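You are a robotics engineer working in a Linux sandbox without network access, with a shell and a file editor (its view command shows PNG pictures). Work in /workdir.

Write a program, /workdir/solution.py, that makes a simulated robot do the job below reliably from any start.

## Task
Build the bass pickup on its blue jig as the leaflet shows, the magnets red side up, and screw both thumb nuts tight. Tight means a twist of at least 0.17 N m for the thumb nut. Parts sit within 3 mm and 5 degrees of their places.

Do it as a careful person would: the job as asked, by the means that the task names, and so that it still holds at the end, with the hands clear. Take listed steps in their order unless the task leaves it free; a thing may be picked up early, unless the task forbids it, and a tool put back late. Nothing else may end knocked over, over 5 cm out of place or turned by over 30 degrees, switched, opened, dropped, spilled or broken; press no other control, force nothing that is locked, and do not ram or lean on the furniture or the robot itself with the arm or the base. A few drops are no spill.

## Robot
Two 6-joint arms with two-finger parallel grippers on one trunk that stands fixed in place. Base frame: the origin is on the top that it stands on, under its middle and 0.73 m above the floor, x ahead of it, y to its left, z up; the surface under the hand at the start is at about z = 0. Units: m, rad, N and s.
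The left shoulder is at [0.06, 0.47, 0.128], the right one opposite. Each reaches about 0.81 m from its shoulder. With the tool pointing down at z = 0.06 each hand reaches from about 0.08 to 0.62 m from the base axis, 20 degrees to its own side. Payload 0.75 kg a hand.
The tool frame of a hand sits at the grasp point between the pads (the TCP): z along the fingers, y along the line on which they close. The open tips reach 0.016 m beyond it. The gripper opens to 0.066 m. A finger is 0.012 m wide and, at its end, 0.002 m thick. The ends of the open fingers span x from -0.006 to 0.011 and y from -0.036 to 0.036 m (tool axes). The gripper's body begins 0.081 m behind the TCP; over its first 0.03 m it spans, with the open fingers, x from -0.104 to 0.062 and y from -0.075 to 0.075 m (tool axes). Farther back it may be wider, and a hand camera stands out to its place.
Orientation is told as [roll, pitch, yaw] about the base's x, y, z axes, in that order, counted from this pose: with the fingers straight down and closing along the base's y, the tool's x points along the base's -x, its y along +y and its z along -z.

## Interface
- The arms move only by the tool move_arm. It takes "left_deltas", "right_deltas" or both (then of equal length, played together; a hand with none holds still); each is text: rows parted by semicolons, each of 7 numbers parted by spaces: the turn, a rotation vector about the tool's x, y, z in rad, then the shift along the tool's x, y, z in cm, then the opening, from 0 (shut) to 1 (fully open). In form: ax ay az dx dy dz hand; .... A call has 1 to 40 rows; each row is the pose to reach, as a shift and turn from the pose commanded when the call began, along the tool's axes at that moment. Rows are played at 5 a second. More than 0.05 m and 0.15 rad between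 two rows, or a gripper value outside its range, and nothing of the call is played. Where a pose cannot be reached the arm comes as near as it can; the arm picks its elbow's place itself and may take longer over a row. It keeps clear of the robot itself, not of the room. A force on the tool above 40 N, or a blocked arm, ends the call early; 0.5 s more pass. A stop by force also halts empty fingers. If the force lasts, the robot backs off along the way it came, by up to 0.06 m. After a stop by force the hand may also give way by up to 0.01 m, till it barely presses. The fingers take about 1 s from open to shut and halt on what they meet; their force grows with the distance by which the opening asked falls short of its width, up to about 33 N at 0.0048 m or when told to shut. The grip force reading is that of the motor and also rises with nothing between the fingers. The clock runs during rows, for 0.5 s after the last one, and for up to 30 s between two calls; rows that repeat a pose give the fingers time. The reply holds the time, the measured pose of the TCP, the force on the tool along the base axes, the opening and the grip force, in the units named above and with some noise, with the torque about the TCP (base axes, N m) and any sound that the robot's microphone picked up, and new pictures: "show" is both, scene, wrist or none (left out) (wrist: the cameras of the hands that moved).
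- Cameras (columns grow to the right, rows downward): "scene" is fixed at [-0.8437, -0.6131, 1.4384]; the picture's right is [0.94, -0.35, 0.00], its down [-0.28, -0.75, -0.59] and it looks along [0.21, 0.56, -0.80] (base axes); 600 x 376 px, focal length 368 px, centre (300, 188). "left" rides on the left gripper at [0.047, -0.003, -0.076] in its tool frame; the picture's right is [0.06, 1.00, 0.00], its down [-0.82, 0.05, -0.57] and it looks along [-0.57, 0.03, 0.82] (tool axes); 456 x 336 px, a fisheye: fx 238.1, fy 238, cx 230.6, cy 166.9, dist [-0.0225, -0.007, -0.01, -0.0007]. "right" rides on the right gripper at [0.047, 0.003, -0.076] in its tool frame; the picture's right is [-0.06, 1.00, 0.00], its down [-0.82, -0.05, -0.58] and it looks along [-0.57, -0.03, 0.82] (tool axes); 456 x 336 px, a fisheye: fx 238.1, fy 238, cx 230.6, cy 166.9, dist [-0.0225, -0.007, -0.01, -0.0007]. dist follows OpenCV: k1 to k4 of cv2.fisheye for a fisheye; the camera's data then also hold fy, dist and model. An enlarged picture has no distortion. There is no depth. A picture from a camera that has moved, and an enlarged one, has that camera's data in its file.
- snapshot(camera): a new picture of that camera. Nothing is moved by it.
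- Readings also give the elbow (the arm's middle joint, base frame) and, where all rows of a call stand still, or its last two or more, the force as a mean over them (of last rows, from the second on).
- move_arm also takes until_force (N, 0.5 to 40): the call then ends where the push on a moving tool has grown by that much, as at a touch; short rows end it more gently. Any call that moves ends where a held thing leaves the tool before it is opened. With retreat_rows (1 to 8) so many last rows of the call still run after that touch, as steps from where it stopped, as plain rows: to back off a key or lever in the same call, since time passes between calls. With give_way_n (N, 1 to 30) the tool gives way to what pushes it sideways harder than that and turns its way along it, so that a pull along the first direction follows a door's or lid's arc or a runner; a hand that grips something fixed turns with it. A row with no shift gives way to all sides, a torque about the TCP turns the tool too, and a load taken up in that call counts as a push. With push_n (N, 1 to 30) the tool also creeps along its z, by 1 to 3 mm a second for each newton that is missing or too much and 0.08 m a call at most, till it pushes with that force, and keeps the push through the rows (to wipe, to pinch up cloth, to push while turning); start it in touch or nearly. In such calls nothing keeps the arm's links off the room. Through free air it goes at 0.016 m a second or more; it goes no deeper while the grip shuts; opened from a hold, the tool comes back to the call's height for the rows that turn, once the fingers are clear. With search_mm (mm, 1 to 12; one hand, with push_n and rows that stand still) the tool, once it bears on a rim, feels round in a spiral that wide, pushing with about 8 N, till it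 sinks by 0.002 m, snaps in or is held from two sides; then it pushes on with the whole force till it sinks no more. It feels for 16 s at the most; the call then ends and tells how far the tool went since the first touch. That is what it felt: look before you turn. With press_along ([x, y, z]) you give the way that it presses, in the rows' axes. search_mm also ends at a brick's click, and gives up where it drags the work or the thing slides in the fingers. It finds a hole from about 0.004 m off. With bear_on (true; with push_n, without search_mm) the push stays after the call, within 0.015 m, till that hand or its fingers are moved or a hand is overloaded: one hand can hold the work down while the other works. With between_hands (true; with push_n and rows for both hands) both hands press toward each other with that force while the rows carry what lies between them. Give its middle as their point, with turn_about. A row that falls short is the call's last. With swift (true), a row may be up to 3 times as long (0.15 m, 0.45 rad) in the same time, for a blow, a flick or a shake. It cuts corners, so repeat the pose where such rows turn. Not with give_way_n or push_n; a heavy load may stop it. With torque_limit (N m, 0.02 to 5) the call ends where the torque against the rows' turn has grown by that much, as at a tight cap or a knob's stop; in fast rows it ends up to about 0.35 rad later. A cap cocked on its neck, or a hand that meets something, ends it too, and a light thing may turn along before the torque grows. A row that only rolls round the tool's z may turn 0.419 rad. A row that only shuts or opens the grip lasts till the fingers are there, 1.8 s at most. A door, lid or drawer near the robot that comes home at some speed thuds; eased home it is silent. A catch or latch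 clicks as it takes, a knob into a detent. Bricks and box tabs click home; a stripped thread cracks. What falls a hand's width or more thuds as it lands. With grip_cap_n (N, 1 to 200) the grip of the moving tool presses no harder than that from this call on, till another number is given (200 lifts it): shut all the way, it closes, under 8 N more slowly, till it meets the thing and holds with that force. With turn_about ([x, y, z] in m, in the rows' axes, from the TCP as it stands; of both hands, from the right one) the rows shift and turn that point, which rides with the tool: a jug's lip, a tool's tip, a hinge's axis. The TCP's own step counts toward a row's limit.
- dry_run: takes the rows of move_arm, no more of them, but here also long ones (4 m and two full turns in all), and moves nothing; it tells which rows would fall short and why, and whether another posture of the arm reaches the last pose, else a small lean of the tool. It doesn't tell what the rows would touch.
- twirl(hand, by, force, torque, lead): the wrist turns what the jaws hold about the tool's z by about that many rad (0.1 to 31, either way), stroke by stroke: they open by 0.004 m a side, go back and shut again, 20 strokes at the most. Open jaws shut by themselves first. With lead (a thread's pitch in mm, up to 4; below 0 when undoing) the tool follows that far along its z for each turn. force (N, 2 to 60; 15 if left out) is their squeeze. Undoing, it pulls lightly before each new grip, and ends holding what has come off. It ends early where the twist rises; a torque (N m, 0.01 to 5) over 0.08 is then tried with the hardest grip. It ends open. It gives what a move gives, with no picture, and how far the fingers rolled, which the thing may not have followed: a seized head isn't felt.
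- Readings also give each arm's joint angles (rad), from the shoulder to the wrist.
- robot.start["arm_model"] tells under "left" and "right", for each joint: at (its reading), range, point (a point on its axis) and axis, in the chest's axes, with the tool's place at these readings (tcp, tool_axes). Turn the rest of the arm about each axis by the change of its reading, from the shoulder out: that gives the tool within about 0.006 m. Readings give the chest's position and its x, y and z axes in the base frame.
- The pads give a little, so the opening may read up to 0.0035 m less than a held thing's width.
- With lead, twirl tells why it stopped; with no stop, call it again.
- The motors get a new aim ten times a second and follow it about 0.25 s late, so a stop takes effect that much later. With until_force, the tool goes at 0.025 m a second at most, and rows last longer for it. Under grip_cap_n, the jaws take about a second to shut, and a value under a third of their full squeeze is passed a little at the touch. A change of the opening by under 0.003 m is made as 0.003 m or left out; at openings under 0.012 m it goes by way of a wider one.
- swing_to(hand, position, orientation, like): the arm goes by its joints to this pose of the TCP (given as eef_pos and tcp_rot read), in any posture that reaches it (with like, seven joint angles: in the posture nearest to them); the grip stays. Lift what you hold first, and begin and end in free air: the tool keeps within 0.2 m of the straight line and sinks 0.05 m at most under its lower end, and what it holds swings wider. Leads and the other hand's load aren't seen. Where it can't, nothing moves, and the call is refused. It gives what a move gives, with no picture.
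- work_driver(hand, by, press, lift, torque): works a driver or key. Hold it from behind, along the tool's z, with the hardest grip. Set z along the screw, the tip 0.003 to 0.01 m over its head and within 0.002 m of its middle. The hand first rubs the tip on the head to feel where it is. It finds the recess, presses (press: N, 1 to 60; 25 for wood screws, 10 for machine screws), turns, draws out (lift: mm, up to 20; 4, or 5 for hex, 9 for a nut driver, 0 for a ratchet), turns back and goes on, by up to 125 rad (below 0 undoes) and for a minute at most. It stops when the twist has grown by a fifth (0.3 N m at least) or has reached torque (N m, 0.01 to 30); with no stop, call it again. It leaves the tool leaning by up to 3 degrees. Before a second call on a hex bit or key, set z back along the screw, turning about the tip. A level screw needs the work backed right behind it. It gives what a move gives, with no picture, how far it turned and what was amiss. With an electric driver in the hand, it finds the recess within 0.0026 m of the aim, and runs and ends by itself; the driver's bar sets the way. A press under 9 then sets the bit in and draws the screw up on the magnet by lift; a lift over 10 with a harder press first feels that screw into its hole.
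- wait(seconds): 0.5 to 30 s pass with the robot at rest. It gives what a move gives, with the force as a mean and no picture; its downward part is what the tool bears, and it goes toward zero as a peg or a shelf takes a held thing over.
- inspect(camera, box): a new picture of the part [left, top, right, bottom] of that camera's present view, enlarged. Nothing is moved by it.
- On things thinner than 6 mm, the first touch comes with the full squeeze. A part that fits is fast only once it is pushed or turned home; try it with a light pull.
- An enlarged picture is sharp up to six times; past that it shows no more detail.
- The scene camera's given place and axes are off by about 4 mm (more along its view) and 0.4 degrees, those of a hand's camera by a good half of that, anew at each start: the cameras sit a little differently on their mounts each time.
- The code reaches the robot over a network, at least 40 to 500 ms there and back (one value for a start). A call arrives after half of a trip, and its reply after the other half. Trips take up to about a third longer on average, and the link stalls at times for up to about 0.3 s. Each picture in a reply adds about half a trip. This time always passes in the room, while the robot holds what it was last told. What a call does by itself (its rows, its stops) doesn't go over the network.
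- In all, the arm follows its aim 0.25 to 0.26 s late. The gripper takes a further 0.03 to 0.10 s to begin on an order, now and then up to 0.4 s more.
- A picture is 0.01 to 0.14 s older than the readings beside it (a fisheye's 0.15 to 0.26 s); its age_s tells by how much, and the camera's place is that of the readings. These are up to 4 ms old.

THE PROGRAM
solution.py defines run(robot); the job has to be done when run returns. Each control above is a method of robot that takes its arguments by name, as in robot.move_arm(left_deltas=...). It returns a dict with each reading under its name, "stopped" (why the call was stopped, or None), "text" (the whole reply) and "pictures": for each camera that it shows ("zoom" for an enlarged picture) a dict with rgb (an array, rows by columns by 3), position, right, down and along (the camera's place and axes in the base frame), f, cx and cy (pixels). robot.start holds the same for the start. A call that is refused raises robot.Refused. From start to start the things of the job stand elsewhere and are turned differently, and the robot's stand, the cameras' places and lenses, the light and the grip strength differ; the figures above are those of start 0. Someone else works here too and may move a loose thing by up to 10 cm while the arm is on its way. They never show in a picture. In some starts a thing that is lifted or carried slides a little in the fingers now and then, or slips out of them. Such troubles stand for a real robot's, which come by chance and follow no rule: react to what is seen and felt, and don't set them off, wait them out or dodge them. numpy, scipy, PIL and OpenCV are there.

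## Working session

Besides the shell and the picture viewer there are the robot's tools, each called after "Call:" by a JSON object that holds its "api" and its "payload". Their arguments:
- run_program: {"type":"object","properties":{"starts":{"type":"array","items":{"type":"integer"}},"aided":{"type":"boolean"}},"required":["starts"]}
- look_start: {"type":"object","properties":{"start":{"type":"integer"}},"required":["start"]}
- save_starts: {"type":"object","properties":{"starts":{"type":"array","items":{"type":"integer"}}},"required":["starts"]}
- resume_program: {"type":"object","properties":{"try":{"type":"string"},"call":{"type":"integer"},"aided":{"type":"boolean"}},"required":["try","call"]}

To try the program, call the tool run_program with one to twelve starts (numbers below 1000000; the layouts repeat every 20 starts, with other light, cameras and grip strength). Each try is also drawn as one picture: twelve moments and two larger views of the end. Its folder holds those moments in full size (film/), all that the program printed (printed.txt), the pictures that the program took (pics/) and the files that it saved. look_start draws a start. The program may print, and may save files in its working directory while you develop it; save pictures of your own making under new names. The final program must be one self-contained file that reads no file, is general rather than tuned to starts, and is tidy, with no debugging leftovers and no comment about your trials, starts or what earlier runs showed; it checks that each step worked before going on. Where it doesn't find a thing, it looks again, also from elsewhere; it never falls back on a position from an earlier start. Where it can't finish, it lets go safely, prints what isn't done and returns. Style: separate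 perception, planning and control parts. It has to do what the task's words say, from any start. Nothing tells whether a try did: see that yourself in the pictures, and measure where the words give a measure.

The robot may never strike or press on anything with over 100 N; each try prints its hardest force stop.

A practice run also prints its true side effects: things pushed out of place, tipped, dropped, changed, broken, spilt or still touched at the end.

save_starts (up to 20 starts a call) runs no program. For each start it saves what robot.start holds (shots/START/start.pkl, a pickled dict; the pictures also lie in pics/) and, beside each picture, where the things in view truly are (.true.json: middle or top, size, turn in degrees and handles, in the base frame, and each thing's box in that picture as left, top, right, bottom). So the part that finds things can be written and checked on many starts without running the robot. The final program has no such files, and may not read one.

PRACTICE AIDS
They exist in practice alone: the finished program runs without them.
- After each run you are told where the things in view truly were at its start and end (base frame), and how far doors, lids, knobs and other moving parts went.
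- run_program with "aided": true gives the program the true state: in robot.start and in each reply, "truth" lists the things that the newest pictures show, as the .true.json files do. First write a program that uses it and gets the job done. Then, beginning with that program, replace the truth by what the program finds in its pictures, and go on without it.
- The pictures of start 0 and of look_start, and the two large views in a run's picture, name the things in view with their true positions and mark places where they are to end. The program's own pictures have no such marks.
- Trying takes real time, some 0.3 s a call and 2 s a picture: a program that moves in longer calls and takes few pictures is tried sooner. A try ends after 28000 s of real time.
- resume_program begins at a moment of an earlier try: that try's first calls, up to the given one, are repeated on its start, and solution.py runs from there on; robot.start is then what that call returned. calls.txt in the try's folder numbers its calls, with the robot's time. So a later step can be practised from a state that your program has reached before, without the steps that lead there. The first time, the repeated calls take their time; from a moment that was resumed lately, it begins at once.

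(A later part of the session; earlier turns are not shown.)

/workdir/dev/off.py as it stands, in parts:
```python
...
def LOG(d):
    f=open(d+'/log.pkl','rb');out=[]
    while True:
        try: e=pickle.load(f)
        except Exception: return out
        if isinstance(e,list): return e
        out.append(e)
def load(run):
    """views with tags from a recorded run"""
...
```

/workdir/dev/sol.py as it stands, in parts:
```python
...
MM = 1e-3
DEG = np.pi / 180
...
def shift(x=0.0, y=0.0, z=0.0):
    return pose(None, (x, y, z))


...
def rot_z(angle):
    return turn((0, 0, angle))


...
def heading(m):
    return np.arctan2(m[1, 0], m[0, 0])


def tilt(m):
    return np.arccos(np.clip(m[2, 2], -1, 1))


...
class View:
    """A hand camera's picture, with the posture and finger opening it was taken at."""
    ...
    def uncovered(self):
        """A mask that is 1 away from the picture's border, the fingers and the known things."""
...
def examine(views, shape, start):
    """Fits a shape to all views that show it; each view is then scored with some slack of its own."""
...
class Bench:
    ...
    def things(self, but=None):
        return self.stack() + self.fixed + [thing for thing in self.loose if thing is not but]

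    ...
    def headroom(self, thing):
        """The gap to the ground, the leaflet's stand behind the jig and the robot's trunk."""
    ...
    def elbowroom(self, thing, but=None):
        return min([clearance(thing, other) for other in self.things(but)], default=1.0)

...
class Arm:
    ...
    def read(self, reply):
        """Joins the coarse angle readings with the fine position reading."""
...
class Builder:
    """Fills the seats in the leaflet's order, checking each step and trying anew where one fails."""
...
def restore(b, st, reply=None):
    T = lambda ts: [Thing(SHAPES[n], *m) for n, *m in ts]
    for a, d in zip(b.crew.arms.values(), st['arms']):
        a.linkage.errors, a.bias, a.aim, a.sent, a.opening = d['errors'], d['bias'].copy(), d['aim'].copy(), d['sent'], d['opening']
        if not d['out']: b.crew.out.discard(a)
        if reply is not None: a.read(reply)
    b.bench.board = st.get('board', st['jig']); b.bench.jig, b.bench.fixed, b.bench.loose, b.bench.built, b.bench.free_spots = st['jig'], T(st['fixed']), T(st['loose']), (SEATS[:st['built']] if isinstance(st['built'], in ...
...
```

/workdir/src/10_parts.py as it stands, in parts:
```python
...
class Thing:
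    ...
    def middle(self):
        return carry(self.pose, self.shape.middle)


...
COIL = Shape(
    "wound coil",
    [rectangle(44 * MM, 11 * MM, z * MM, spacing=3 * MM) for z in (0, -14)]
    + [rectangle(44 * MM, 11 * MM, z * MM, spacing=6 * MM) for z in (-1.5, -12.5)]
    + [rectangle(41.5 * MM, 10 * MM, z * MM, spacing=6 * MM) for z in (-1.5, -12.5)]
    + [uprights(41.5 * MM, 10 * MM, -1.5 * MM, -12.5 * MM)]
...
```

```bash
cd /workdir; cat src/40_plan.py
```

```text
# ======================================================================================
# Planning
# ======================================================================================

STANDOFF = 30 * MM      # how far the hand stays back from a part to look at it
LIFT = 20 * MM          # how far a part rises straight before the arm swings
HOVER = 9 * MM          # how high a part is held over its guide for the first look
LET_GO = 5 * MM         # by how much the fingers open to let go


class Bench:
    """What stands where: the jig, other fixed things, loose parts and parts already built in."""

    def __init__(self):
        self.jig = None
        self.board = None       # where the jig stood at first: the board and the leaflet are known from there
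        self.fixed, self.loose, self.built = [], [], []
        self.free_spots = []

    def stack(self, jig=None, but=()):
        """The jig and the parts on it, but for those in the given seats (None: the jig)."""
        jig = self.jig if jig is None else jig
        return [Thing(JIG, jig) if seat is None else Thing(seat.shape, jig @ seat.offset)
                for seat in [None] + self.built if seat not in but and jig is not None]

    def things(self, but=None):
        return self.stack() + self.fixed + [thing for thing in self.loose if thing is not but]

    def ground(self, points):
        """Height of the board or table under the points; beside the board, other things may lie."""
        along, back, _ = carry(inverse(self.board), points).T
        return np.where(np.abs(along) > 0.40, 0.07, np.where(back > -0.151, BOARD_TOP, 0.0))

    def headroom(self, thing):
        """The gap to the ground, the leaflet's stand behind the jig and the robot's trunk."""
        points = carry(thing.pose, thing.shape.skin)
        if self.board is None:
            return points[:, 2].min() - JIG_TOP
        along, back, _ = carry(inverse(self.board), points).T
        leaflet = np.maximum(0.85 * (0.19 + 0.63 * (points[:, 2] - BOARD_TOP) - back), np.abs(along) - 0.22)
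        return min((points[:, 2] - self.ground(points)).min(), leaflet.min(), points[:, 0].min() - 0.03)

    def elbowroom(self, thing, but=None):
        return min([clearance(thing, other) for other in self.things(but)], default=1.0)

    def room(self, thing, but=None):
        return min(self.headroom(thing), self.elbowroom(thing, but))

    def admits(self, thing):
        """Whether a thing could be at its pose, given the cameras' error."""
        off_the_edge = Thing(thing.shape, shift(x=-8 * MM) @ thing.pose)
        return self.headroom(off_the_edge) > -7 * MM and self.elbowroom(thing) > -2.5 * MM

    def place_jig(self, m):
        """Stands the jig on the board at about this pose, its y axis away from the robot."""
        self.jig = raised(level(m if m[0, 1] > 0 else m @ rot_z(np.pi)), JIG_TOP - m[2, 3])
        self.board = self.jig if self.board is None else self.board

    def grounded(self, shape, m):
        """The pose m, standing on the ground if it is within the cameras' error of it."""
        corners = carry(m, shape.corners)
        height = (corners[:, 2] - self.ground(corners)).min()
        return raised(m, -height) if -4 * MM < height < 3 * MM else m

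    def lift_for(self, part):
        """How far a part has to rise to be free of what it touches."""
        tops = [other.shape.highest(other.pose) for other in self.things(part) if clearance(part, other) < 3 * MM]
        return max([LIFT] + [top + 5 * MM - part.shape.lowest(part.pose) for top in tops])

    def safe_height(self):
        return max([thing.shape.highest(thing.pose) for thing in self.things()], default=0.1) + 15 * MM


@dataclass(eq=False)
class Grasp:
    """The tool's pose in a part's frame, and the part's width between the fingers."""
    tool: np.ndarray
    width: float
    cost: float


def pinches(across, width, point, reach, cost=0.0, offset=FINGERTIP[0], leans=range(0, 360, 9)):
    """Grasps whose fingers reach past a point in a part (all in mm). They close along the part's y axis,
    turned about its x axis by the angle across."""
    closing, down = carry(rot_x(across * DEG), [(0, 1, 0), (0, 0, -1)])
    grasps = []
    for sign, lean in itertools.product((1, -1), leans):
        along = carry(turn(closing * lean * DEG), down)
        axes = np.c_[np.cross(sign * closing, along), sign * closing, along]
        tool = pose(axes, np.array(point) * MM) @ shift(-offset, 0, reach * MM - FINGERTIP[2])
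        grasps.append(Grasp(tool, width * MM, cost))
    return grasps


ASLANT, FROM_BELOW = range(-45, 46, 9), range(153, 208, 9)
TWIRLING_GRASP = pinches(0, 23.6, (0, 0, -4.75), 3.25, offset=0, leans=[0])[0]

# Grasps that a part is built in with.
GRASPS = {
    PLATE: pinches(0, 50, (0, 0, 0), 3.5, leans=ASLANT) + pinches(0, 50, (0, 0, 0), 1, 2, leans=ASLANT),
    FRAME: pinches(0, 50, (0, 0, -4), 2.5, leans=ASLANT) + pinches(0, 50, (0, 0, -3), 1, 1, leans=ASLANT),
    MAGNET: pinches(0, 8, (0, 0, -2), 2.2, leans=ASLANT),
    COIL: pinches(0, 22, (0, 0, -6), 4, leans=ASLANT) + pinches(0, 22, (0, 0, -0.75), 1.9, 1, leans=(0, -9, 9)),
    POLE: pinches(0, 9.5, (0, 0, -4.5), 3.5, leans=ASLANT) + pinches(0, 9.5, (0, 0, -6), 1.8, 1, leans=range(-54, 55, 6)),
    COVER: pinches(0, 50.8, (0, 0, -6), 5, leans=ASLANT),
    NUT: [TWIRLING_GRASP],
}

# Further grasps, which only serve to turn a part over or to bring it out into the open.
MAKESHIFTS = {
    MAGNET: pinches(0, 8, (10, 0, -4), 1.5, 1) + pinches(90, 8, (10, 0, -4), 1.5, 1),
    COIL: (pinches(0, 22, (27, 0, -7), 4, 1.5) + pinches(90, 14, (19, 0, -7), 3, 1.5)
           + pinches(0, 22, (0, 0, -7), 4, 1.5, leans=FROM_BELOW)
           + pinches(90, 14, (0, 5, -7), 3, 2, leans=FROM_BELOW) + pinches(90, 14, (0, -5, -7), 3, 2, leans=ASLANT)
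           + [grasp for across in (10, -10) for grasp in pinches(across, 23.5, (0, 0, -7), 3, 3, leans=(-9, 0, 9, 171, 180, 189))]
           + [grasp for across in (33, -33, 42, -42) for grasp in pinches(across, 26, (0, 0, -7), 3, 4, leans=ASLANT)]),
    POLE: pinches(0, 9.5, (0, 0, -6), 1.8, 1, leans=range(60, 91, 6)) + pinches(0, 9.5, (0, 0, -6), 1.8, 1, leans=range(-90, -59, 6)),
    COVER: pinches(0, 50.8, (0, 0, -8), 3, 1) + pinches(0, 50.8, (30, 0, -8), 3, 1.5),
    NUT: pinches(0, 23.6, (0, 0, -4.75), 3.25, 0.3) + pinches(0, 23.6, (0, 0, -6), 0.5, 1.5),
}


@dataclass
class Stance:
    """A part's pose when it is taken or let go, the fingers' opening there, and how far it then sinks."""
    cost: float
    pose: np.ndarray
    opening: float
    drop: float = 0.0


@dataclass
class Move:
    """A way to carry a part: to a seat, or (without one) to a spot where it can be taken anew."""
    cost: float
    linkage: Linkage
    grasp: Grasp
    pick: Stance
    place: Stance
    seat: Seat = None


def awkwardness(linkage, tools):
    """A cost for leaning the hand and stretching the arm, for each of the tool poses."""
    lean = np.arccos(np.clip(-tools[:, 2, 2], -1, 1))
    wrists = tools[:, :3, 3] - (linkage.hand + LIFT) * tools[:, :3, 2] - linkage.shoulder
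    stretch = np.linalg.norm(wrists, axis=1) / (linkage.upper + linkage.fore)
    swing = np.abs(np.arctan2(wrists[:, 1], wrists[:, 0]))
    cost = (lean / 0.5) ** 2 + (tools[:, 2, 1] / 0.4) ** 2 + (np.maximum(stretch - 0.95, 0) / 0.04) ** 2
    return np.where((lean < 64 * DEG) & (stretch < 1) & (swing < linkage.MOST_SWING + 0.08), cost, np.inf)


def turns_needed(shape, m):
    """How many quarter turns between the fingers it takes to bring a part upright."""
    along, _, up = m[2, :3]
    if (abs(up) if shape.two_faced else up) > 0.7:
        return 0
    return 1 if (up > -0.7 if shape.is_round else abs(along) > 0.7) else 2


def next_lies(shape, m):
    """The attitudes to put a part down in, on its way to upright."""
    return rolls(0) if turns_needed(shape, m) < 2 else [rot_y(np.pi / 2), rot_y(-np.pi / 2)]


class Planner:
    """Chooses the arm, the grasp and the postures for each move."""

    THINKING_TIME = 12.0

    def __init__(self, bench, linkages):
        self.bench, self.linkages = bench, linkages
        self.random = np.random.default_rng(0)
        self.unrest = 0.0       # grows with failures, so that other ways get tried
        self.deadline = 0.0

    def plan(self, part, seat):
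        """The part's move to its seat; failing that, to a spot where it is nearer to upright, or just has more room."""
        self.deadline = time.process_time() + self.THINKING_TIME
        return (self._to_seat(part, part.pose, seat)
                or self._to_spot(part, seat, next_lies(part.shape, part.pose))
                or self._to_spot(part, seat, [pose(part.shape.twins(part.pose)[0, :3, :3])]))

    def _cheapest(self, bounds, evaluate, patience):
        """Evaluates options in the order of their least possible cost, till no better one is likely."""
        outcomes = []
        for index in np.argsort(bounds):
            least = min((outcome.cost for outcome in outcomes), default=np.inf)
            if bounds[index] >= least - 0.05 or len(outcomes) == patience or time.process_time() > self.deadline:
                break
            outcomes += filter(None, [evaluate(index, bounds[index])])
        return min(outcomes, key=lambda outcome: outcome.cost, default=None)

    def _to_seat(self, part, m, seat, patience=5):
        goals = seat.shape.twins(self.bench.jig @ seat.offset)
        move = self._best_move(part, m, GRASPS[part.shape], goals, 0.0, partial(self._over_seat, part, seat), patience)
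        return move and replace(move, seat=seat)

    def _to_spot(self, part, seat, lies):
        shape = part.shape
        grasps = GRASPS[shape] + MAKESHIFTS.get(shape, [])
        spots = [spot for spot in self.bench.free_spots if self.bench.elbowroom(Thing(POLE, shift(*spot, 37 * MM)), part) > 18 * MM]

        def stands(places, attitudes):
            return np.array([self._standing(shape, spot, yaw, lie)
                             for spot in places for yaw in np.arange(12) * 30 * DEG for lie in attitudes])

        def has_sequel(m):
            if turns_needed(shape, m) == 0:
                return self._to_seat(part, m, seat, 1)
            goals = stands([carry(m, shape.middle)[:2]], next_lies(shape, m))
            return self._best_move(part, m, grasps, goals, 0.0, partial(self._over_spot, part, lambda m: True), 1)

        if not spots:
            return None
        goals = stands(spots, lies)
        costs = 4 * np.linalg.norm(goals[:, :2, 3] - carry(self.bench.jig, (0, -0.08, 0))[:2], axis=1)
        return self._best_move(part, part.pose, grasps, goals, costs, partial(self._over_spot, part, has_sequel), 1)

    def _standing(self, shape, spot, yaw, lie):
        m = shift(*spot) @ rot_z(yaw) @ lie @ shift(*-shape.middle)
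        return raised(m, BOARD_TOP - shape.lowest(m))

    def _best_move(self, part, m, grasps, goals, goal_costs, over_goal, patience):
        starts = part.shape.twins(m)
        ways = [(linkage, grasp, self._stirred(awkwardness(linkage, starts @ grasp.tool)),
                 self._stirred(awkwardness(linkage, goals @ grasp.tool) + goal_costs))
                for linkage in self.linkages for grasp in grasps]

        def evaluate(index, bound):
            linkage, grasp, picks, places = ways[index]
            pick = self._cheapest(picks, lambda k, cost: self._over_part(part, linkage, grasp, starts[k], cost), 2 * patience)
            place = pick and self._cheapest(places, lambda k, cost: over_goal(linkage, grasp, goals[k], cost), patience)
            return place and Move(bound - picks.min() - places.min() + pick.cost + place.cost, linkage, grasp, pick, place)

        bounds = np.array([grasp.cost + picks.min() + places.min() for _, grasp, picks, places in ways])
        return self._cheapest(self._stirred(bounds), evaluate, patience)

    def _stirred(self, costs):
        return costs + self.random.uniform(0, 0.02 + self.unrest, len(costs))

    def _reaches(self, linkage, tool, rise, part=None):
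        """Whether the hand can be at this pose, draw back from it and rise from it, with some play."""
        for m in (tool @ shift(z=-STANDOFF - 5 * MM), raised(tool, rise + 5 * MM), tool):
            q = linkage.joints_for(m)
            if q is None or (np.abs(q - linkage.limits.mean(axis=1)) > np.ptp(linkage.limits, axis=1) / 2 - linkage.PLAY).any():
                return False
        return self.bench.room(Thing(HAND, tool), part) > 8 * MM

    def _finger_room(self, tool, widths, part=None):
        return min(self.bench.elbowroom(Thing(fingers(width), tool), part) for width in widths)

    def _over_part(self, part, linkage, grasp, m, cost):
        tool = m @ grasp.tool
        if self.bench.headroom(Thing(fingers(grasp.width + 8 * MM), tool)) < 0.2 * MM:
            return None
        if not self._reaches(linkage, tool, LIFT, part):
            return None
        stances = []
        for margin in (7 * MM, 4.5 * MM, 2.5 * MM):
            opening = grasp.width + 2 * margin
            room = self._finger_room(tool, (grasp.width, opening), part)
            if room > 0.5 * MM:
                stances.append(Stance(cost + (7 * MM - margin) / (5 * MM) + max(0, 4 * MM - room) / (2 * MM), m, opening))
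            if room > 4 * MM:
                break
        return min(stances, key=lambda stance: stance.cost, default=None)

    def _over_seat(self, part, seat, linkage, grasp, m, cost):
        tool = m @ grasp.tool
        if not self._reaches(linkage, tool, seat.entry + HOVER, part):
            return None
        drop = 0.0
        while drop <= seat.entry - seat.catch:
            lack = 0.5 * MM - self._finger_room(raised(tool, drop), (grasp.width, grasp.width + LET_GO), part)
            if lack <= 0:
                wide = grasp.width + 2.4 * LET_GO
                roomy = self._finger_room(raised(tool, drop), [wide], part) > 0.4 * MM
                return Stance(cost + 0.5 * drop / seat.entry, m, wide if roomy else grasp.width + LET_GO, drop)
            drop += max(lack, 0.2 * MM)
        return None

    def _over_spot(self, part, has_sequel, linkage, grasp, m, cost):
        tool, opening = m @ grasp.tool, grasp.width + 2 * LET_GO
        hand, there = Thing(fingers(opening), tool), Thing(part.shape, m)
        fits = (self.bench.headroom(hand) > 0.5 * MM and self.bench.elbowroom(there, part) > 12 * MM
                and self._reaches(linkage, tool, LIFT, part) and self.bench.elbowroom(hand, part) > 5 * MM)
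        return Stance(cost, m, opening) if fits and has_sequel(m) else None

    def viewpoint(self, linkage, target, distance, yaw, pitch=0.0, row=130):
        """A posture that shows the target on this row of the picture; the hand leans if it has to."""
        slope = (row - 167) / 238
        axes = rot_z(yaw) @ rot_y(pitch) @ pose(TOOL_DOWN)
        tool = shift(*-carry(axes @ linkage.true_mount(), distance * np.array([0, np.sin(slope), np.cos(slope)]))) @ axes
        inward = unit((linkage.shoulder - target) * (1, 1, 0))
        for lean, way in itertools.product(np.arange(0, 0.7, 0.12), (inward, (1, 0, 0), -inward)):
            m = shift(*target) @ turn(lean * np.cross(UP, way)) @ tool
            q = linkage.joints_for(m)
            if q is not None and min(self.bench.room(Thing(shape, m)) for shape in (HAND, fingers(0.066))) > 12 * MM:
                return q
        return None

    def route(self, linkage, start, end, load=None):
        """Postures from start to end that keep the hand and its load above everything."""
        bodies = [Thing(HAND, np.eye(4)), Thing(fingers(0.066 if load is None else 0.05), np.eye(4))] + [load] * bool(load)
        height = self.bench.safe_height()

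        def lack(q):
            placed = [Thing(body.shape, linkage.true_tool(q) @ body.pose) for body in bodies]
            return max(height - min(thing.shape.lowest(thing.pose) for thing in placed), 10 * MM - self.bench.headroom(placed[0]))

        def lifted(q):
            for _ in range(4):
                missing = min(lack(q), 0.08)
                if missing < 2 * MM:
                    break
                upright = linkage.joints_for(raised(linkage.true_tool(q), missing))
                q = q - np.eye(6)[1] * missing / 0.5 if upright is None else upright
            return q

        if np.abs(end - start).max() < 0.08:
            return [end]
        count = 2 + int(np.abs(end - start).max() / 0.25)
        return [lifted(q) for q in np.linspace(lifted(start), lifted(end), count)] + [end]
```

```bash
cd /workdir; cat src/50_arm.py; cat src/35_calib.py
```

```text
# ======================================================================================
# Control
# ======================================================================================

class Arm:
    """Moves one soft arm to true poses, working against the friction in its joints.

    A joint comes to rest anywhere in a band around its aim, and slips by some millirad once it
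    is pulled beyond that band. So each move leads the joints by their friction.
    """

    LAG = np.array([6.0, 11.5, 7.0, 2.5, 2.5, 4.0]) * 1e-3          # how far a moving joint trails, rad
    LEAST_SLIP = np.array([1.5, 2.0, 2.0, 2.5, 2.5, 2.5]) * 1e-3    # the shortest step that it makes
    SCATTER = np.array([1.5, 2.2, 2.2, 2.0, 2.5, 2.2]) * 1e-3       # by how much a step goes astray
    MOST_BIAS = 0.06
    SHOULDER = np.eye(6)[1]
    FULL_WIDTH = 0.066

    def __init__(self, robot, side):
        self.robot, self.side = robot, side
        self.linkage = Linkage(robot.start, side)
        self.lens = Lens(robot.start["pictures"][side])
        self.opening = 1.0
        self.load = None        # the part in the hand, in the tool's frame
        self.read(robot.start)
        self.rebase()

    def read(self, reply):
        """Joins the coarse angle readings with the fine position reading."""
        side = self.side
        rotation = Rotation.from_euler("xyz", reply[side + "_tcp_rot"]).as_matrix() @ TOOL_DOWN
        rough = np.array(reply[side + "_joint angles"])[Linkage.JOINTS]
        m, jacobian = self.linkage.forward(rough)
        miss = np.r_[reply[side + "_eef_pos"] - m[:3, 3], rotvec_of(pose(rotation) @ inverse(m))]
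        weighted = jacobian.T * np.repeat([225.0, 1.0], 3)
        self.q = rough + np.linalg.solve(weighted @ jacobian + np.eye(6), weighted @ miss)
        self.width = reply[side + "_gripper_width"]
        self.reply = reply

    @property
    def tool(self):
        return self.linkage.true_tool(self.q)

    def photograph(self, box=None):
        """A picture from the hand camera, enlarged to the box if one is given."""
        if box is None:
            picture = self.robot.snapshot(camera=self.side)["pictures"][self.side]
        else:
            picture = self.robot.inspect(camera=self.side, box=[int(edge) for edge in box])["pictures"]["zoom"]
        return View(picture, self.linkage, self.q.copy(), self.width)

    def look_at(self, points, margin):
        """An enlarged picture of these points and a margin around them."""
        seen = carry(inverse(self.linkage.true_camera(self.q)), points)
        pixels = self.lens.pixels(seen)
        half = np.maximum(np.ptp(pixels, axis=0) / 2 + margin * self.lens.focal / np.linalg.norm(seen, axis=1).mean(), 30)
        middle = np.clip((pixels.min(axis=0) + pixels.max(axis=0)) / 2, 0, self.lens.size)
        return self.photograph(np.r_[np.maximum(middle - half, 0), np.minimum(middle + half, self.lens.size)])

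    def _command_for(self, q):
        return self.linkage.forward(q - self.linkage.droop(q) - self.bias)[0]

    def rebase(self):
        """Takes the present posture for the one commanded."""
        self.bias = np.zeros(6)
        self.aim = self.q.copy()
        self.sent = self._command_for(self.q)

    def play(self, path, width=None, free=False, **options):
        """Sends joint postures as rows; tells whether they were played to the end.

        free: the arm touches nothing, so that where it ends shows how the motors' aim has drifted.
        """
        if width is not None:
            self.opening = float(np.clip(width / self.FULL_WIDTH, 0, 1))
        before = expected = self.q
        lead_in = int(np.abs(path[0] - self.aim).max() / 0.15 + gap(self.sent, self._command_for(path[0])) / 0.045)
        path = list(np.linspace(self.aim, path[0], lead_in + 2)[1:-1]) + list(path)
        for q in path:
            expected = np.clip(expected, q - self.LAG, q + self.LAG)
        while len(path):
            turned = np.abs(np.array(path[:40]) - self.aim)[:, [0, 3, 4, 5]].sum(axis=1)
            count = max(1, int(np.argmax(np.r_[turned > 2.8, True])))
            part, path = path[:count], path[count:]
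            if not self._send([difference(self.sent, self._command_for(q)) for q in part], part[-1], options):
                return False
        if free:
            self._learn_drift(self.q - before, expected - before)
        return True

    def _send(self, steps, aim, options):
        rows = "; ".join(" ".join("%.5f" % v for v in (*step[3:], *step[:3] * 100, self.opening)) for step in steps)
        self.read(self.robot.move_arm(**{self.side + "_deltas": rows}, **options))
        if self.reply["stopped"] or any("out of reach" in key for key in self.reply):
            say("   STOP", str(self.reply["stopped"]).replace("; the commanded pose is now the measured one", "").replace("stopped in ", ""), [k for k in self.reply if "reach" in k])  # dev
            self.rebase()
            return False
        self.aim, self.sent = np.array(aim), self.sent @ nudge(steps[-1])
        return True

    def _learn_drift(self, moved, expected):
        surprise = moved - expected
        pulled, slipped = np.abs(expected) > 1e-3, np.abs(moved) > np.maximum(1.3e-3, 0.3 * np.minimum(np.abs(expected), 0.01))
        drift = 0.6 * surprise * (pulled | slipped) + np.sign(surprise) * (1e-3 * (pulled > slipped) + 0.5 * self.LAG * (slipped > pulled))
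        drift = np.clip(self.bias + drift, -self.MOST_BIAS, self.MOST_BIAS) - self.bias
        self.bias += drift
        self.aim += drift

    def _spaced(self, postures, step):
        """Postures along the given ones, at most a step apart, easing in and out."""
        dense = np.vstack([np.linspace(a, b, 8, endpoint=False) for a, b in zip(postures, postures[1:])] + [postures[-1]])
        tools = [self.linkage.forward(q)[0] for q in dense]
        effort = np.cumsum([0] + [max(gap(a, b) / step, np.linalg.norm(difference(a, b)[3:]) / 0.12, 1e-9)
                                  for a, b in zip(tools, tools[1:])])
        count = int(np.ceil(effort[-1])) + 1
        pace = np.minimum(1.0, 0.5 * np.minimum(np.arange(count) + 1, count - np.arange(count)))
        marks = np.cumsum(pace) / pace.sum() * effort[-1]
        return [np.array([np.interp(mark, effort, dense[:, j]) for j in range(6)]) for mark in marks]

    def follow(self, postures, step, width=None, **options):
        """Goes through the postures, leading each joint by its friction."""
        path = self._spaced([self.q] + list(postures), step)
        way, led = np.zeros(6), []
        for before, q in zip([self.q] + path, path):
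            way = np.where(np.abs(q - before) > 3e-4, np.sign(q - before), way)
            led.append(q + way * self.LAG)
        return self.play(led + [led[-1], path[-1]], width, **options)

    def straight(self, target, step=0.012, width=None, **options):
        """Takes the tool along a straight line to the target."""
        start = self.tool
        swing = difference(start, target)[3:]
        postures = [self.linkage.joints_for(pose((start @ turn(share * swing))[:3, :3], place))
                    for count in [2 + int(gap(start, target) / 0.02)]
                    for share, place in zip(np.linspace(0, 1, count), np.linspace(start[:3, 3], target[:3, 3], count))][1:]
        return all(q is not None for q in postures) and self.follow(postures, step, width, **options)

    def settle(self, target, point, aside, height, yaw=0.012, rounds=8):
        """Nudges joints till a point that rides with the tool is within the tolerances of its place."""
        tolerances = np.array([aside, aside, height, 0.018, 0.018, yaw])
        hopeless = gap(self.tool @ shift(*point), target @ shift(*point)) + 3.5 * MM
        for remaining in range(rounds, -1, -1):
            tool = self.tool
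            miss = np.r_[carry(target, point) - carry(tool, point), rotvec_of(target @ inverse(tool))] / tolerances
            there = np.hypot(*miss[:2]) < 1 and (np.abs(miss[2:]) < (1, 1.5, 1.5, 1)).all()
            if there or not remaining or np.linalg.norm((miss * tolerances)[:3]) > hopeless:
                break
            slopes = self.linkage.forward(self.q)[1]
            slopes[:3] += np.cross(slopes[3:].T, tool[:3, :3] @ point).T
            need = self._best_slip(slopes / tolerances[:, None], miss)
            before, way = self.q.copy(), np.sign(need)
            if not self.play([before + need + way * self.LAG] * 3 + [before + need], free=True):
                return False
            SLIPS.append((need, self.bias.copy(), self.q - before))  # dev
        say("   settle", rounds - remaining, there, miss * tolerances * 1e3)  # dev
        return there

    def _best_slip(self, slopes, wanted):
        """Steps for the few joints that make good the most of a miss, given that each step goes astray."""
        def option(joints):
            steps = np.zeros(6)
            steps[joints] = np.linalg.lstsq(slopes[:, joints], wanted, rcond=1e-3)[0]
            steps = np.sign(steps) * np.maximum(np.abs(steps), self.LEAST_SLIP)
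            return np.sum((slopes @ steps - wanted) ** 2) + np.sum((slopes * self.SCATTER)[:, joints] ** 2), steps

        subsets = (list(joints) for size in range(1, 7) for joints in itertools.combinations(range(6), size))
        return min(map(option, subsets), key=lambda pair: pair[0])[1]

    def shoulder_turn(self, height):
        """The turn of the shoulder alone that raises the tool by this height."""
        return self.SHOULDER * height / self.linkage.forward(self.q)[1][2, 1]

    def dip(self, depth):
        """Lowers the tool a little by the shoulder alone, which leaves the other joints where they stick."""
        start, step = self.q.copy(), self.shoulder_turn(-depth)
        lead = self.SHOULDER * self.LAG * np.sign(step)
        return self.play([start + lead + share * step for share in (0.2, 0.4, 0.6, 0.8, 1, 1)] + [start + step])

    def feel_in(self, down, radius, push):
        """Lets the arm bear down and feel round for the hole, then eases it."""
        along = [float(v) for v in down @ self.tool[:3, :3]]
        unstopped = self.play([self.aim] * 2, push_n=push, search_mm=radius / MM, press_along=along)
        say("   felt", [np.array(v) * 1e3 for k, v in self.reply.items() if "first touch" in k], np.array(self.reply[self.side + "_ft_force"]), self.width * 1e3)  # dev
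        if unstopped:
            self.ease()

    def ease(self):
        """Ends a push that has stayed after its call, by sending the arm to where it is."""
        self.rebase()
        angles = Rotation.from_matrix(self.sent[:3, :3] @ TOOL_DOWN).as_euler("xyz")
        try:
            self.read(self.robot.swing_to(hand=self.side, position=self.sent[:3, 3].tolist(), orientation=angles.tolist(),
                                          like=list(self.reply[self.side + "_joint angles"])))
            say("   eased", (self.q - self.aim) * 1e3, self.reply["stopped"])  # dev
        except self.robot.Refused as refusal:
            say("   REFUSED", str(refusal))  # dev
            self.play([self.q + self.shoulder_turn(12 * MM)] * 2)
            self.rebase()

    def relax(self, width):
        """Stops pressing on whatever holds the arm up, and opens the fingers."""
        self.play([self.q] * 2)
        self.grip(width)

    def roll(self, angle, step, **options):
        """Turns the hand alone about the fingers' axis, at most to its joint's end; tells whether nothing stopped it."""
        aim, sign = self.aim.copy(), self.linkage.signs[5]
        aim[5] = np.clip(aim[5] + sign * angle, *self.linkage.limits[5] + (0.1, -0.1))
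        angle = sign * (aim[5] - self.aim[5])
        return self._send(np.linspace(0, angle, 2 + int(abs(angle) / step))[1:, None] * np.eye(6)[5], aim, options)

    def met_torque(self):
        return "torque" in (self.reply["stopped"] or "")

    def grip(self, width):
        """Opens or shuts the fingers with the arm at rest."""
        self.play([self.aim] * 2, width)

    def let_go(self, width, pressing=True):
        """Opens the fingers to this width and draws them back."""
        (self.relax if pressing else self.grip)(width)
        self.load = None
        self.straight(self.tool @ shift(z=-STANDOFF), 7 * MM)

    def holds(self, width):
        return width - 4.5 * MM < self.width < width + 2 * MM


class Crew:
    """Both arms. Only one at a time works over the bench; the other waits at its side."""

    def __init__(self, robot):
        self.arms = {arm.linkage: arm for arm in (Arm(robot, "left"), Arm(robot, "right"))}
        self.bench = Bench()
        self.planner = Planner(self.bench, list(self.arms))
        self.out = set(self.arms.values())

    def arm_for(self, place):
        return min(self.arms.values(), key=lambda arm: np.linalg.norm(arm.linkage.shoulder - place))

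    def park(self, arm):
        if arm in self.out:
            rest = shift(*arm.linkage.shoulder[:2] * (1, 0.85) + (0.24, 0), 0.2) @ pose(TOOL_DOWN)
            if self._go(arm, arm.linkage.joints_for(rest), arm.FULL_WIDTH):
                self.out.remove(arm)

    def travel(self, arm, q, width=None):
        """Takes the arm to a posture, over everything that stands about; an empty hand opens to the width."""
        for other in self.out - {arm}:
            self.park(other)
        self.out.add(arm)
        return q is not None and self._go(arm, q, width)

    def _go(self, arm, q, width):
        route = self.planner.route(arm.linkage, arm.q, q, arm.load)
        width = None if arm.load else width
        if width is not None and width > arm.width + 3 * MM and len(route) > 1 and arm.tool[2, 3] < self.bench.safe_height():
            arm.follow(route[:1], 0.035)
            route = route[1:]
        return arm.follow(route, 0.035, width, free=True)


TOPS = {FRAME: BOARD_TOP + REST_HEIGHT + 8 * MM, HOLDER: HOLDER_TOP, JIG: JIG_TOP}


@dataclass
class Record:
    """A shape's pose in the frame of the camera that saw it."""
    view: View
    shape: Shape
    relative: np.ndarray
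    weight: np.ndarray

    def miss(self, errors, places):
        """From where it is seen to where it is; the fingers are where the tool is."""
        tool = self.view.linkage.true_tool(self.view.q, errors)
        return difference(tool @ self.view.linkage.true_mount(errors) @ self.relative, places.get(self.shape, tool))


class Calibration:
    """Finds the arms' errors from sightings of the fingers and of level things at rest."""

    FLOOR = np.diag(np.r_[[0.15 * MM] * 3, [1e-3] * 3] ** 2)

    def __init__(self, linkages):
        self.linkages = linkages
        self.records = []
        self.places = {}

    def add(self, view, sighting):
        weight = np.linalg.inv(np.linalg.cholesky(sighting.covariance / 4 + self.FLOOR))
        self.records.append(Record(view, sighting.shape, view.from_base @ sighting.pose, weight))

    def solve(self):
        """Sets the linkages' errors and refines the places, whose heights are taken as known."""
        size = len(Linkage.SPREAD) * len(self.linkages)

        def unpack(x):
            errors = Linkage.EXPECTED + x[:size].reshape(len(self.linkages), -1) * Linkage.SPREAD
            moves = x[size:].reshape(-1, 4) * (0.1, 0.1, 0.3 * MM, 0.5)
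            places = {shape: shift(*move[:2], move[2] + TOPS[shape] - m[2, 3]) @ m @ rot_z(move[3])
                      for (shape, m), move in zip(self.places.items(), moves)}
            return dict(zip(self.linkages, errors)), places

        def misses(x):
            errors, places = unpack(x)
            return np.concatenate([x] + [record.weight @ record.miss(errors[record.view.linkage], places)
                                         for record in self.records])

        x = least_squares(misses, np.zeros(size + 4 * len(self.places)), x_scale=20, max_nfev=4).x
        errors, self.places = unpack(least_squares(misses, x, loss="cauchy", f_scale=2.5, max_nfev=6).x)
        for linkage in self.linkages:
            linkage.errors = errors[linkage]

    def agreeing(self, first):
        """How many of the records from this one on fit the solution."""
        return sum(np.linalg.norm(record.miss(record.view.linkage.errors, self.places)[:3]) < 3 * MM
                   for record in self.records[first:])
```

```bash
cd /workdir/dev; cat harness.py | head -150; echo ------; cat rv.py cen.py cb.py c.py ed.py
```

```text
# ---------------- dev harness (not part of the final program) ----------------
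import pickle as _pk, time as _time, traceback as _tb, io as _io, sys as _sys, os as _os, base64 as _b64, zlib as _zl
SLIPS = []; SHOWN = []
import faulthandler as _fh, signal as _sg, resource as _rs
_T0 = _time.time(); LIMIT = 3300
def _bark(*a): raise Halt('WATCHDOG')
def _dog(t):
    _fh.dump_traceback_later(t + 100, exit=True, file=_OUT)
    try: _sg.signal(_sg.SIGALRM, _bark); _sg.alarm(t)
    except ValueError: pass
    if _time.time() - _T0 > LIMIT: _bark()
class Rec:
    """Records every call and reply."""
    def __init__(s, robot):
        s._r = robot; s.start = robot.start; s.Refused = robot.Refused; s.file = open('log.pkl', 'wb'); s.last = robot.start; s.truth = robot.start.get('truth'); s.n = 0; s.t = 0
    def __getattr__(s, name):
        f = getattr(s._r, name)
        def call(**kw):
            _dog(900); r = f(**kw); _dog(900); s.n += 1; s.t = r.get('time', s.t)
            s.put(name, kw, r)
            if 'left_eef_pos' in r: s.last = r
            if r.get('truth'): s.truth = r['truth']
            return r
        return call
    def put(s, *e): _pk.dump(e, s.file); s.file.flush()
_OUT = None; REC = None
def _fmt(a):
    if isinstance(a, (float, np.floating)): return '%.2f' % a
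    if isinstance(a, np.ndarray): return '[' + ' '.join('%.1f' % v for v in a.ravel()) + ']'
    if isinstance(a, (list, tuple)): return '(' + ' '.join(_fmt(v) for v in a) + ')'
    return str(a)
def say(*a):
    if REC is None: print(*map(_fmt, a)); return
    print('[%d %.0fs]' % (REC.n, REC.t), *map(_fmt, a), file=_OUT); _OUT.flush()
SHAPES = {s.name: s for s in (JIG, HOLDER, PLATE, FRAME, MAGNET, COIL, POLE, COVER, NUT)}
def show(view, *found):
    """Saves the view with the fitted edges drawn on it, and what is needed to fit it again."""
    if REC is None: return
    im = np.ascontiguousarray(view.rgb.copy())
    for c, f in zip([(0, 255, 0), (255, 0, 255), (0, 255, 255)], found):
        if f is None: continue
        keep = view.others; view.others = [o for o in keep if o.shape is not f.shape or gap(o.pose, f.pose) > 0.004]
        for p in view.pixels(carry(f.pose, view.edges_of(f.shape, f.pose)[:, :3])).round().astype(int): im[p[1], p[0]] = c
        view.others = keep
    im = np.ascontiguousarray(im[::-1, ::-1]); cv2.putText(im, '%d %s' % (REC.n, ' '.join('%.2f' % f.score for f in found if f)), (3, 12), 0, 0.42, (0, 255, 0), 1)
    _os.makedirs('o', exist_ok=True); cv2.imwrite('o/%04d.png' % REC.n, im[..., ::-1])
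    SHOWN.append(dict(n=REC.n, errors=view.linkage.errors, others=[(o.shape.name, o.pose) for o in view.others], found=[(f.shape.name, f.pose) for f in found if f]))
def describe(b, m):
    t0, t1 = m.pick.pose @ m.grasp.tool, m.place.pose @ m.grasp.tool
    return [b.crew.arms[m.linkage].side, 'seat' if m.seat else 'SPOT', 'cost', m.cost, 'lean', (np.pi - tilt(t0)) / DEG, (np.pi - tilt(t1)) / DEG, 'open', m.pick.opening * 1e3, 'drop', m.place.drop * 1e3, t1[:3, 3] * 1e3]
def state_of(b):
    T = lambda ts: [(t.shape.name, t.pose, t.score) for t in ts]
    return dict(arms=[dict(errors=a.linkage.errors, bias=a.bias, aim=a.aim, sent=a.sent, opening=a.opening, out=a in b.crew.out) for a in b.crew.arms.values()],
                jig=b.bench.jig, board=b.bench.board, fixed=T(b.bench.fixed), loose=T(b.bench.loose), built=[SEATS.index(q) for q in b.bench.built], spots=b.bench.free_spots)
def restore(b, st, reply=None):
    T = lambda ts: [Thing(SHAPES[n], *m) for n, *m in ts]
    for a, d in zip(b.crew.arms.values(), st['arms']):
        a.linkage.errors, a.bias, a.aim, a.sent, a.opening = d['errors'], d['bias'].copy(), d['aim'].copy(), d['sent'], d['opening']
        if not d['out']: b.crew.out.discard(a)
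        if reply is not None: a.read(reply)
    b.bench.board = st.get('board', st['jig']); b.bench.jig, b.bench.fixed, b.bench.loose, b.bench.built, b.bench.free_spots = st['jig'], T(st['fixed']), T(st['loose']), (SEATS[:st['built']] if isinstance(st['built'], int) else [SEATS[k] for k in st['built']]), st['spots']
TRIES = 16; RESUME = None; LAST = 18; BODY = None; STATES = {}
class Halt(BaseException): pass
def nut_yaws(): return [(t['yaw'], round(t['centre'][1] * 1e3)) for t in (REC.truth or []) if t['name'] == 'thumb nut' and t['centre'][2] > 0.05]
def checkpoint(b):
    if REC is None: return
    STATES[REC.n] = dict(state_of(b), reply={k: v for k, v in REC.last.items() if k != 'pictures'}); say('=== STATE', len(b.bench.built), 'real', round(_time.time() - _T0))
    _pk.dump(STATES, open('states.pkl', 'wb')); _pk.dump((SLIPS, SHOWN), open('extra.pkl', 'wb'))
    if len(b.bench.built) >= LAST: raise Failure('LAST')
def _body(robot):
    Builder.ATTEMPTS = TRIES
    if RESUME:
        start, n, st = _pk.loads(_zl.decompress(_b64.b64decode(RESUME))); reply = robot.start
        if 'left_eef_pos' not in reply: reply = st['reply']
        robot.start = start; robot.n = n; robot.put('start', {}, start); robot.put('resume', dict(n=n), reply); robot.last = reply; b = Builder(robot); restore(b, st, reply)
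    else:
        robot.put('start', {}, robot.start); b = Builder(robot)
    try:
        if not RESUME: b.prepare()
        if BODY: return BODY(b)
        b.assemble(); checkpoint(b); b.retighten()
    except Failure as failure:
        say('FAILURE', failure); print('Not finished:', failure)
    b.finish()
def run(robot):
    global _OUT, REC, _T0
    _T0 = _time.time()
    _OUT = open('dev.txt', 'w'); REC = Rec(robot); t = _time.time(); _dog(900)
    try: _body(REC)
    except BaseException: say(_tb.format_exc()); print(_tb.format_exc()[-300:])
    _sg.alarm(0); say('real %.0f s, cpu %.0f s, %d MB' % (_time.time() - t, _time.process_time(), _rs.getrusage(0).ru_maxrss / 1024))
    _pk.dump((SLIPS, SHOWN), open('extra.pkl', 'wb')); _pk.dump(STATES, open('states.pkl', 'wb'))
------
"""Rebuild views of a recorded run: V=views(run) -> {call: View}"""
from off import *
import os
def views(run):
    d=min(glob.glob('/workdir/runs/'+run+'*'),key=len)
    log=LOG(d);st=log[0][2]
    class R: start=st
    arms={s:Arm(R,s) for s in('left','right')};V={};n=0
    shown={s['n']:s for s in pickle.load(open(d+'/extra.pkl','rb'))[1]}
    for name,kw,r in log[1:]:
        if name=='mark': continue
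        if name=='resume': n=kw['n']
        else: n+=1
        if 'left_eef_pos' in r:
            for a in arms.values(): a.read(r)
        if name in('inspect','snapshot') and n in shown:
            a=arms[kw['camera']];pic=list(r['pictures'].values())[0];s=shown[n]
            a.linkage.errors=s['errors']
            v=View(pic,a.linkage,a.q.copy(),a.width);v.side=a.side;v.truth=r.get('truth');v.n=n
            v.others=[Thing(SHAPES[k],m) for k,m in s['others']];v.found=[(SHAPES[k],m) for k,m in s['found']];V[n]=v
    return V
"""survey views of a recorded run, with the bench state after calibration"""
from rv import *
from lay import truth
import time
def census(run):
    d=min(glob.glob('/workdir/runs/'+run+'*'),key=len);log=LOG(d);st=log[0][2]
    S=pickle.load(open(d+'/states.pkl','rb'));n0=min(S);S=S[n0]
    class R: start=st
    b=Builder(R);restore(b,S);arms={a.side:a for a in b.crew.arms.values()};V=[];n=0
    for name,kw,r in log[1:]:
        if name=='mark': continue
        n+=1
        if n>n0: break
        if 'left_eef_pos' in r:
            for a in arms.values(): a.read(r)
        if name=='inspect' and tuple(kw['box'])==Scout.SURVEY_BOX:
            a=arms[kw['camera']];v=View(r['pictures']['zoom'],a.linkage,a.q.copy(),a.width);v.n=n;V.append(v)
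    s=int(d.split('start')[1])%20;T=truth(s);fy=truth_of(T,'spacer frame')[0]['centre'][1];off=shift(*(b.bench.jig[:2,3]-[.32,fy-.205]))
    for t in T:t['at']=carry(off,t['centre'])
    return b,V,T
"""cache census candidates"""
from cen import *
from multiprocessing import Pool
RUNS=['022_start%d'%s for s in (0,1,2,3,4,6,7,8,10,13,16,17)]
def job(run):
    b,V,T=census(run);out={}
    x,y=b.bench.board[:2,3];low,high=np.array([0.08,y-0.47,0]),np.array([x+0.2,y+0.42,21*MM])
    b.bench.loose=[t for t in b.bench.loose if t.shape in (FRAME,PLATE,COVER)]
    for key,shape,lies,n in (('coil',COIL,COIL.lies,20),('pole',POLE,POLE.lies[:1],50),('lying',POLE,POLE.lies[1:],30)):
        for v in V: v.others=b.bench.things()
        cell=float(np.clip(shape.radius/20,1.25*MM,2.5*MM));tallest=max(np.ptp(carry(lie,shape.corners)[:,2]) for lie in lies);border=np.array([1,1,0])*(shape.radius+3*cell)
        t=time.time();relief=Relief(V,shape.tone,low-border,high+border+UP*tallest,cell)
        st=(Thing(shape,m) for m in relief.match(shape,attitudes_of(shape,lies,cell),high[2]-low[2]))
        out[key]=[s.pose for s in itertools.islice(filter(b.bench.admits,st),n)];out[key+'t']=time.time()-t
    return run,out
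if __name__=='__main__':
    R=dict(Pool(2).map(job,RUNS));pickle.dump(R,open('/tmp/cands.pkl','wb'));print([(round(o['coilt']),round(o['polet']),round(o['lyingt'])) for o in R.values()])
import pickle,numpy as np
R=pickle.load(open('/tmp/ex.pkl','rb'))
F=lambda r:'/'.join('%d'%(100*x) for x in r['res'])
for run,o in R.items():
    print(run[4:],'COIL',' '.join('#%d %s e%.0f'%(r['k'],F(r),r['err']*1e3) for r in sorted(o['coil'],key=lambda r:-r['res'][1])[:6]))
for run,o in R.items():
    t=[r for r in o['pole'] if r['err']<0.006];print(run[4:],'true',len({r['who'] for r in t}),'of',o['pole'][0]['n'],'maxrank',max(r['k'] for r in t),'worst',[F(r) for r in sorted(t,key=lambda r:r['res'][1])[:2]],'y %.2f..%.2f foot %.1f..%.1f'%(min(r['y'] for r in t),max(r['y'] for r in t),min(r['foot'] for r in t)*1e3,max(r['foot'] for r in t)*1e3))
    for key in('pole','lying'):
        print('   ',key,' '.join('%s y%.2f f%.0f e%.0f;'%(F(r),r['y'],r['foot']*1e3,r['err']*1e3) for r in sorted([r for r in o[key] if (r['err']>=0.006 or key=='lying') and r['back']<0.186],key=lambda r:-r['res'][1])[:5]))
def sub(f,a,b):
    f='/workdir/src/'+f.replace('.py','')+'.py' if '/' not in f else f
    s=open(f).read(); assert s.count(a)==1,(f,a[:60],s.count(a)); open(f,'w').write(s.replace(a,b))
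def between(f,a,b,new):
    """replace from the start of a up to (not including) b"""
    f='/workdir/src/'+f.replace('.py','')+'.py'
    s=open(f).read(); assert s.count(a)==1,(f,a,s.count(a)); i=s.index(a); j=s.index(b,i) if b else len(s); open(f,'w').write(s[:i]+new+s[j:])
```

```bash
cd /workdir; python3 build.py >/dev/null; cd dev; python3 sm.py 022_start4 185 240 | cut -c1-260
```

```text
 h.59(-0.1 0.0 -8.1 -107.9) k.85 h.58 k.88 s7!(-1.6 0.2 -0.7) in3.5/0.3 FELT(-5.8 -8.4 -3.2) in0.1/0.3 k.75 =0.13(-0.1 -0.3 4.3) k.94(0.2 -0.4 -2.3) =0.17(0.1 0.1 1.9) k.81 =0.26(0.1 0.7 1.5) k.85 =0.25(-0.1 0.6 2.7) k.89 =0.12(0.1 0.1 4.5) {stock wound coil (
221 443s coil#4 L SPOT c7.20 L45/45: see0.47(6.0 -2.6 -6.0)
225 469s coil#4 L SPOT c6.72 L45/45: see0.28(-0.9 -4.3 1.6)
228 490s coil#4 R c4.34 L30/18: see0.87(-0.3 0.6 -1.5) s1 s3 G20.9
```

```bash
cd /workdir/dev; grep -n "" ../runs/022_start4/dev.txt | awk -F'[][ ]' '{ if ($2>=175 && $2<=232) print }' | cut -c1-250 | head -80
```

```text
108:[177 356s]   sight wound coil 0.60 210 [-1.1 1.0 0.7 -131.7 37.8 5.7]
109:[178 358s]    settle 0 True [0.3 0.3 -0.4 -2.3 -2.1 -1.6]
110:[181 362s]    settle 2 True [-0.5 0.5 0.5 5.8 14.1 5.9]
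111:[182 363s]   gripped 20.90 32.80 [0.0 0.2 0.4 1.2 14.2 3.9]
112:[185 369s]   held wound coil 0.59 145 [-0.1 0.2 0.0 -8.1 -107.9 1.2]
113:[185 369s]   stack spacer frame 0.85 75 [-1.3 -0.1 -0.8 -0.0 0.8 -0.4]
114:[187 371s]   held wound coil 0.58 145 [-0.1 -0.0 0.0 -6.9 -5.0 -1.7]
115:[187 371s]   stack spacer frame 0.88 91 [0.5 -0.0 0.5 -0.6 -0.7 0.6]
116:[194 380s]    settle 7 False [-1.6 0.2 -0.7 -13.8 -12.0 1.9]
117:[195 382s]   in 3.55 0.27 1.42
118:[196 384s]   in 3.51 0.27 1.59
119:[197 397s]    felt ([-5.8 -8.4 -3.2]) [-2.4 -5.9 1.4] 20.90
120:[198 397s]    eased [0.3 1.3 -3.3 0.2 -5.3 0.6] None
121:[198 397s]   in 0.06 0.27 9.53
122:[198 397s]   in 0.06 0.27 9.53
123:[202 402s]   stack spacer frame 0.75 197 [0.8 -0.4 -0.4 -0.1 -5.8 0.5]
124:[202 402s]   seated wound coil 0.13 151 [-0.1 -0.3 4.3 -0.6 -1.6 -0.6] 4
125:[204 406s]   stack spacer frame 0.94 154 [0.2 -0.4 -2.3 0.1 0.1 -0.2]
126:[204 406s]   seated wound coil 0.17 214 [0.1 0.1 1.9 0.9 -6.5 2.8] 4
127:[206 410s]   stack spacer frame 0.81 172 [0.1 -0.3 -0.7 1.0 -2.9 0.4]
128:[206 410s]   seated wound coil 0.26 166 [0.1 0.7 1.5 1.5 -0.2 -1.2] 4
129:[209 418s]   stack spacer frame 0.85 197 [0.2 -0.3 -0.4 0.5 2.0 -0.5]
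130:[209 418s]   seated wound coil 0.25 166 [-0.1 0.6 2.7 1.8 0.5 0.8] 4
131:[211 423s]   stack spacer frame 0.89 170 [0.1 -0.3 -0.6 1.8 -0.9 -0.2]
132:[211 423s]   seated wound coil 0.12 232 [0.1 0.1 4.5 0.4 -5.9 0.0] 4
133:[221 443s]  stock wound coil ((0.47 348 61 89) (0.38 349 20 80) (0.27 346 43 87))
134:[221 443s] === STATE 4 real 786
135:[221 443s] MOVE wound coil 4 [348.4 60.7 88.9] (left SPOT cost 7.20 lean 44.99 45.00 open 28.00 drop 0.00 [368.9 169.3 48.7])
136:[225 469s]   sight wound coil 0.47 246 [6.0 -2.6 -6.0 -3.0 -23.7 -0.7]
137:[225 469s] === STATE 4 real 820
138:[225 469s] MOVE wound coil 4 [342.4 54.5 91.5] (left SPOT cost 6.72 lean 45.03 45.00 open 28.00 drop 0.00 [222.6 4.8 81.7])
139:[228 490s]   sight wound coil 0.28 278 [-0.9 -4.3 1.6 -299.6 -24.4 -9.5]
140:[228 490s] === STATE 4 real 850
141:[228 490s] MOVE wound coil 4 [303.5 -90.1 23.3] (right seat cost 4.34 lean 29.82 18.00 open 27.00 drop 0.00 [332.2 27.5 68.8])
```

```bash
cd /workdir/dev; cat > rs.py <<'EOF'
"""views of a re-search in a recorded run, with the bench state before it"""
from rv import *
import time
def research(run, lo, hi, state):
    d=min(glob.glob('/workdir/runs/'+run+'*'),key=len);log=LOG(d);st=log[0][2]
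    S=pickle.load(open(d+'/states.pkl','rb'))[state]
    class R: start=st
    b=Builder(R);restore(b,S);arms={a.side:a for a in b.crew.arms.values()};V=[];n=0;T=None
    for name,kw,r in log[1:]:
        if name=='mark': continue
        if name=='resume': n=kw['n']
        else: n+=1
        if n>hi: break
        if 'left_eef_pos' in r:
            for a in arms.values(): a.read(r)
        if name=='inspect' and n>=lo:
            a=arms[kw['camera']];v=View(r['pictures']['zoom'],a.linkage,a.q.copy(),a.width);v.n=n;V.append(v);T=r.get('truth') or T
    return b,V,T
EOF
cat > a.py <<'EOF'
from rs import *
b,V,T=research('022_start4',212,221,221)
print([v.n for v in V],[(t['name'],np.round(np.array(t['centre'])*1e3),t.get('yaw')) for t in T if 'coil' in t['name'] or 'frame' in t['name']])
b.bench.loose=[t for t in b.bench.loose if not (t.shape is COIL and t.middle[2]>0.05)]
print(b.bench.jig[:3,3],heading(b.bench.jig)/DEG, len(b.bench.built))
for v in V: v.others=b.bench.things()
m=shift(.326,.048,.065)@rot_z(-85*DEG)
for dx in (-3,0,3):
  for dy in (-3,0,3):
    f=examine(V,COIL,shift(dx*MM,dy*MM)@m);print(round(f.score,2),f.middle*1e3,tilt(f.pose)/DEG,b.bench.elbowroom(f)*1e3,b.bench.headroom(f)*1e3)
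ims=[np.where(v.uncovered()[...,None]>0,v.rgb,v.rgb//2) for v in V]
cv2.imwrite('/workdir/view/a.png',np.vstack([np.hstack(ims[:2]),np.hstack(ims[2:4])])[...,::-1])
EOF
python3 a.py
```

```text
[215, 217, 219, 221] [('spacer frame', array([320.,  35.,  47.]), -90.0), ('wound coil', array([326.,  48.,  58.]), -85.0), ('wound coil', array([304., -91.,  22.]), 25.0)]
[0.32 0.03 0.04] -90.38028527390112 4
0.24 [323.24  46.1   58.42] 6.383221524405516 -3.917013868327296 31.518370272661258
0.24 [323.36  46.89  56.79] 1.2968351962973885 -3.7599789827314143 32.952258436770954
0.21 [323.55  51.27  57.9 ] 2.3537166288762092 -3.27524418350536 33.61930303197658
0.88 [327.58  46.56  58.06] 2.891622299674321 -2.7795238615426245 33.09221767809142
0.88 [327.58  46.56  58.06] 2.8939067647612804 -2.778506772898766 33.0910630034373
0.56 [327.25  51.04  58.29] 3.0192306228992263 -2.9272167814831973 33.231197034470334
0.88 [327.58  46.56  58.06] 2.8920938835087986 -2.7801482858305326 33.09275453402423
0.88 [327.58  46.56  58.06] 2.8898377461196216 -2.7801599709472367 33.0929165312283
0.3 [328.38  50.23  57.16] 7.310281674571752 -3.9878865196993734 33.83662874706428
```

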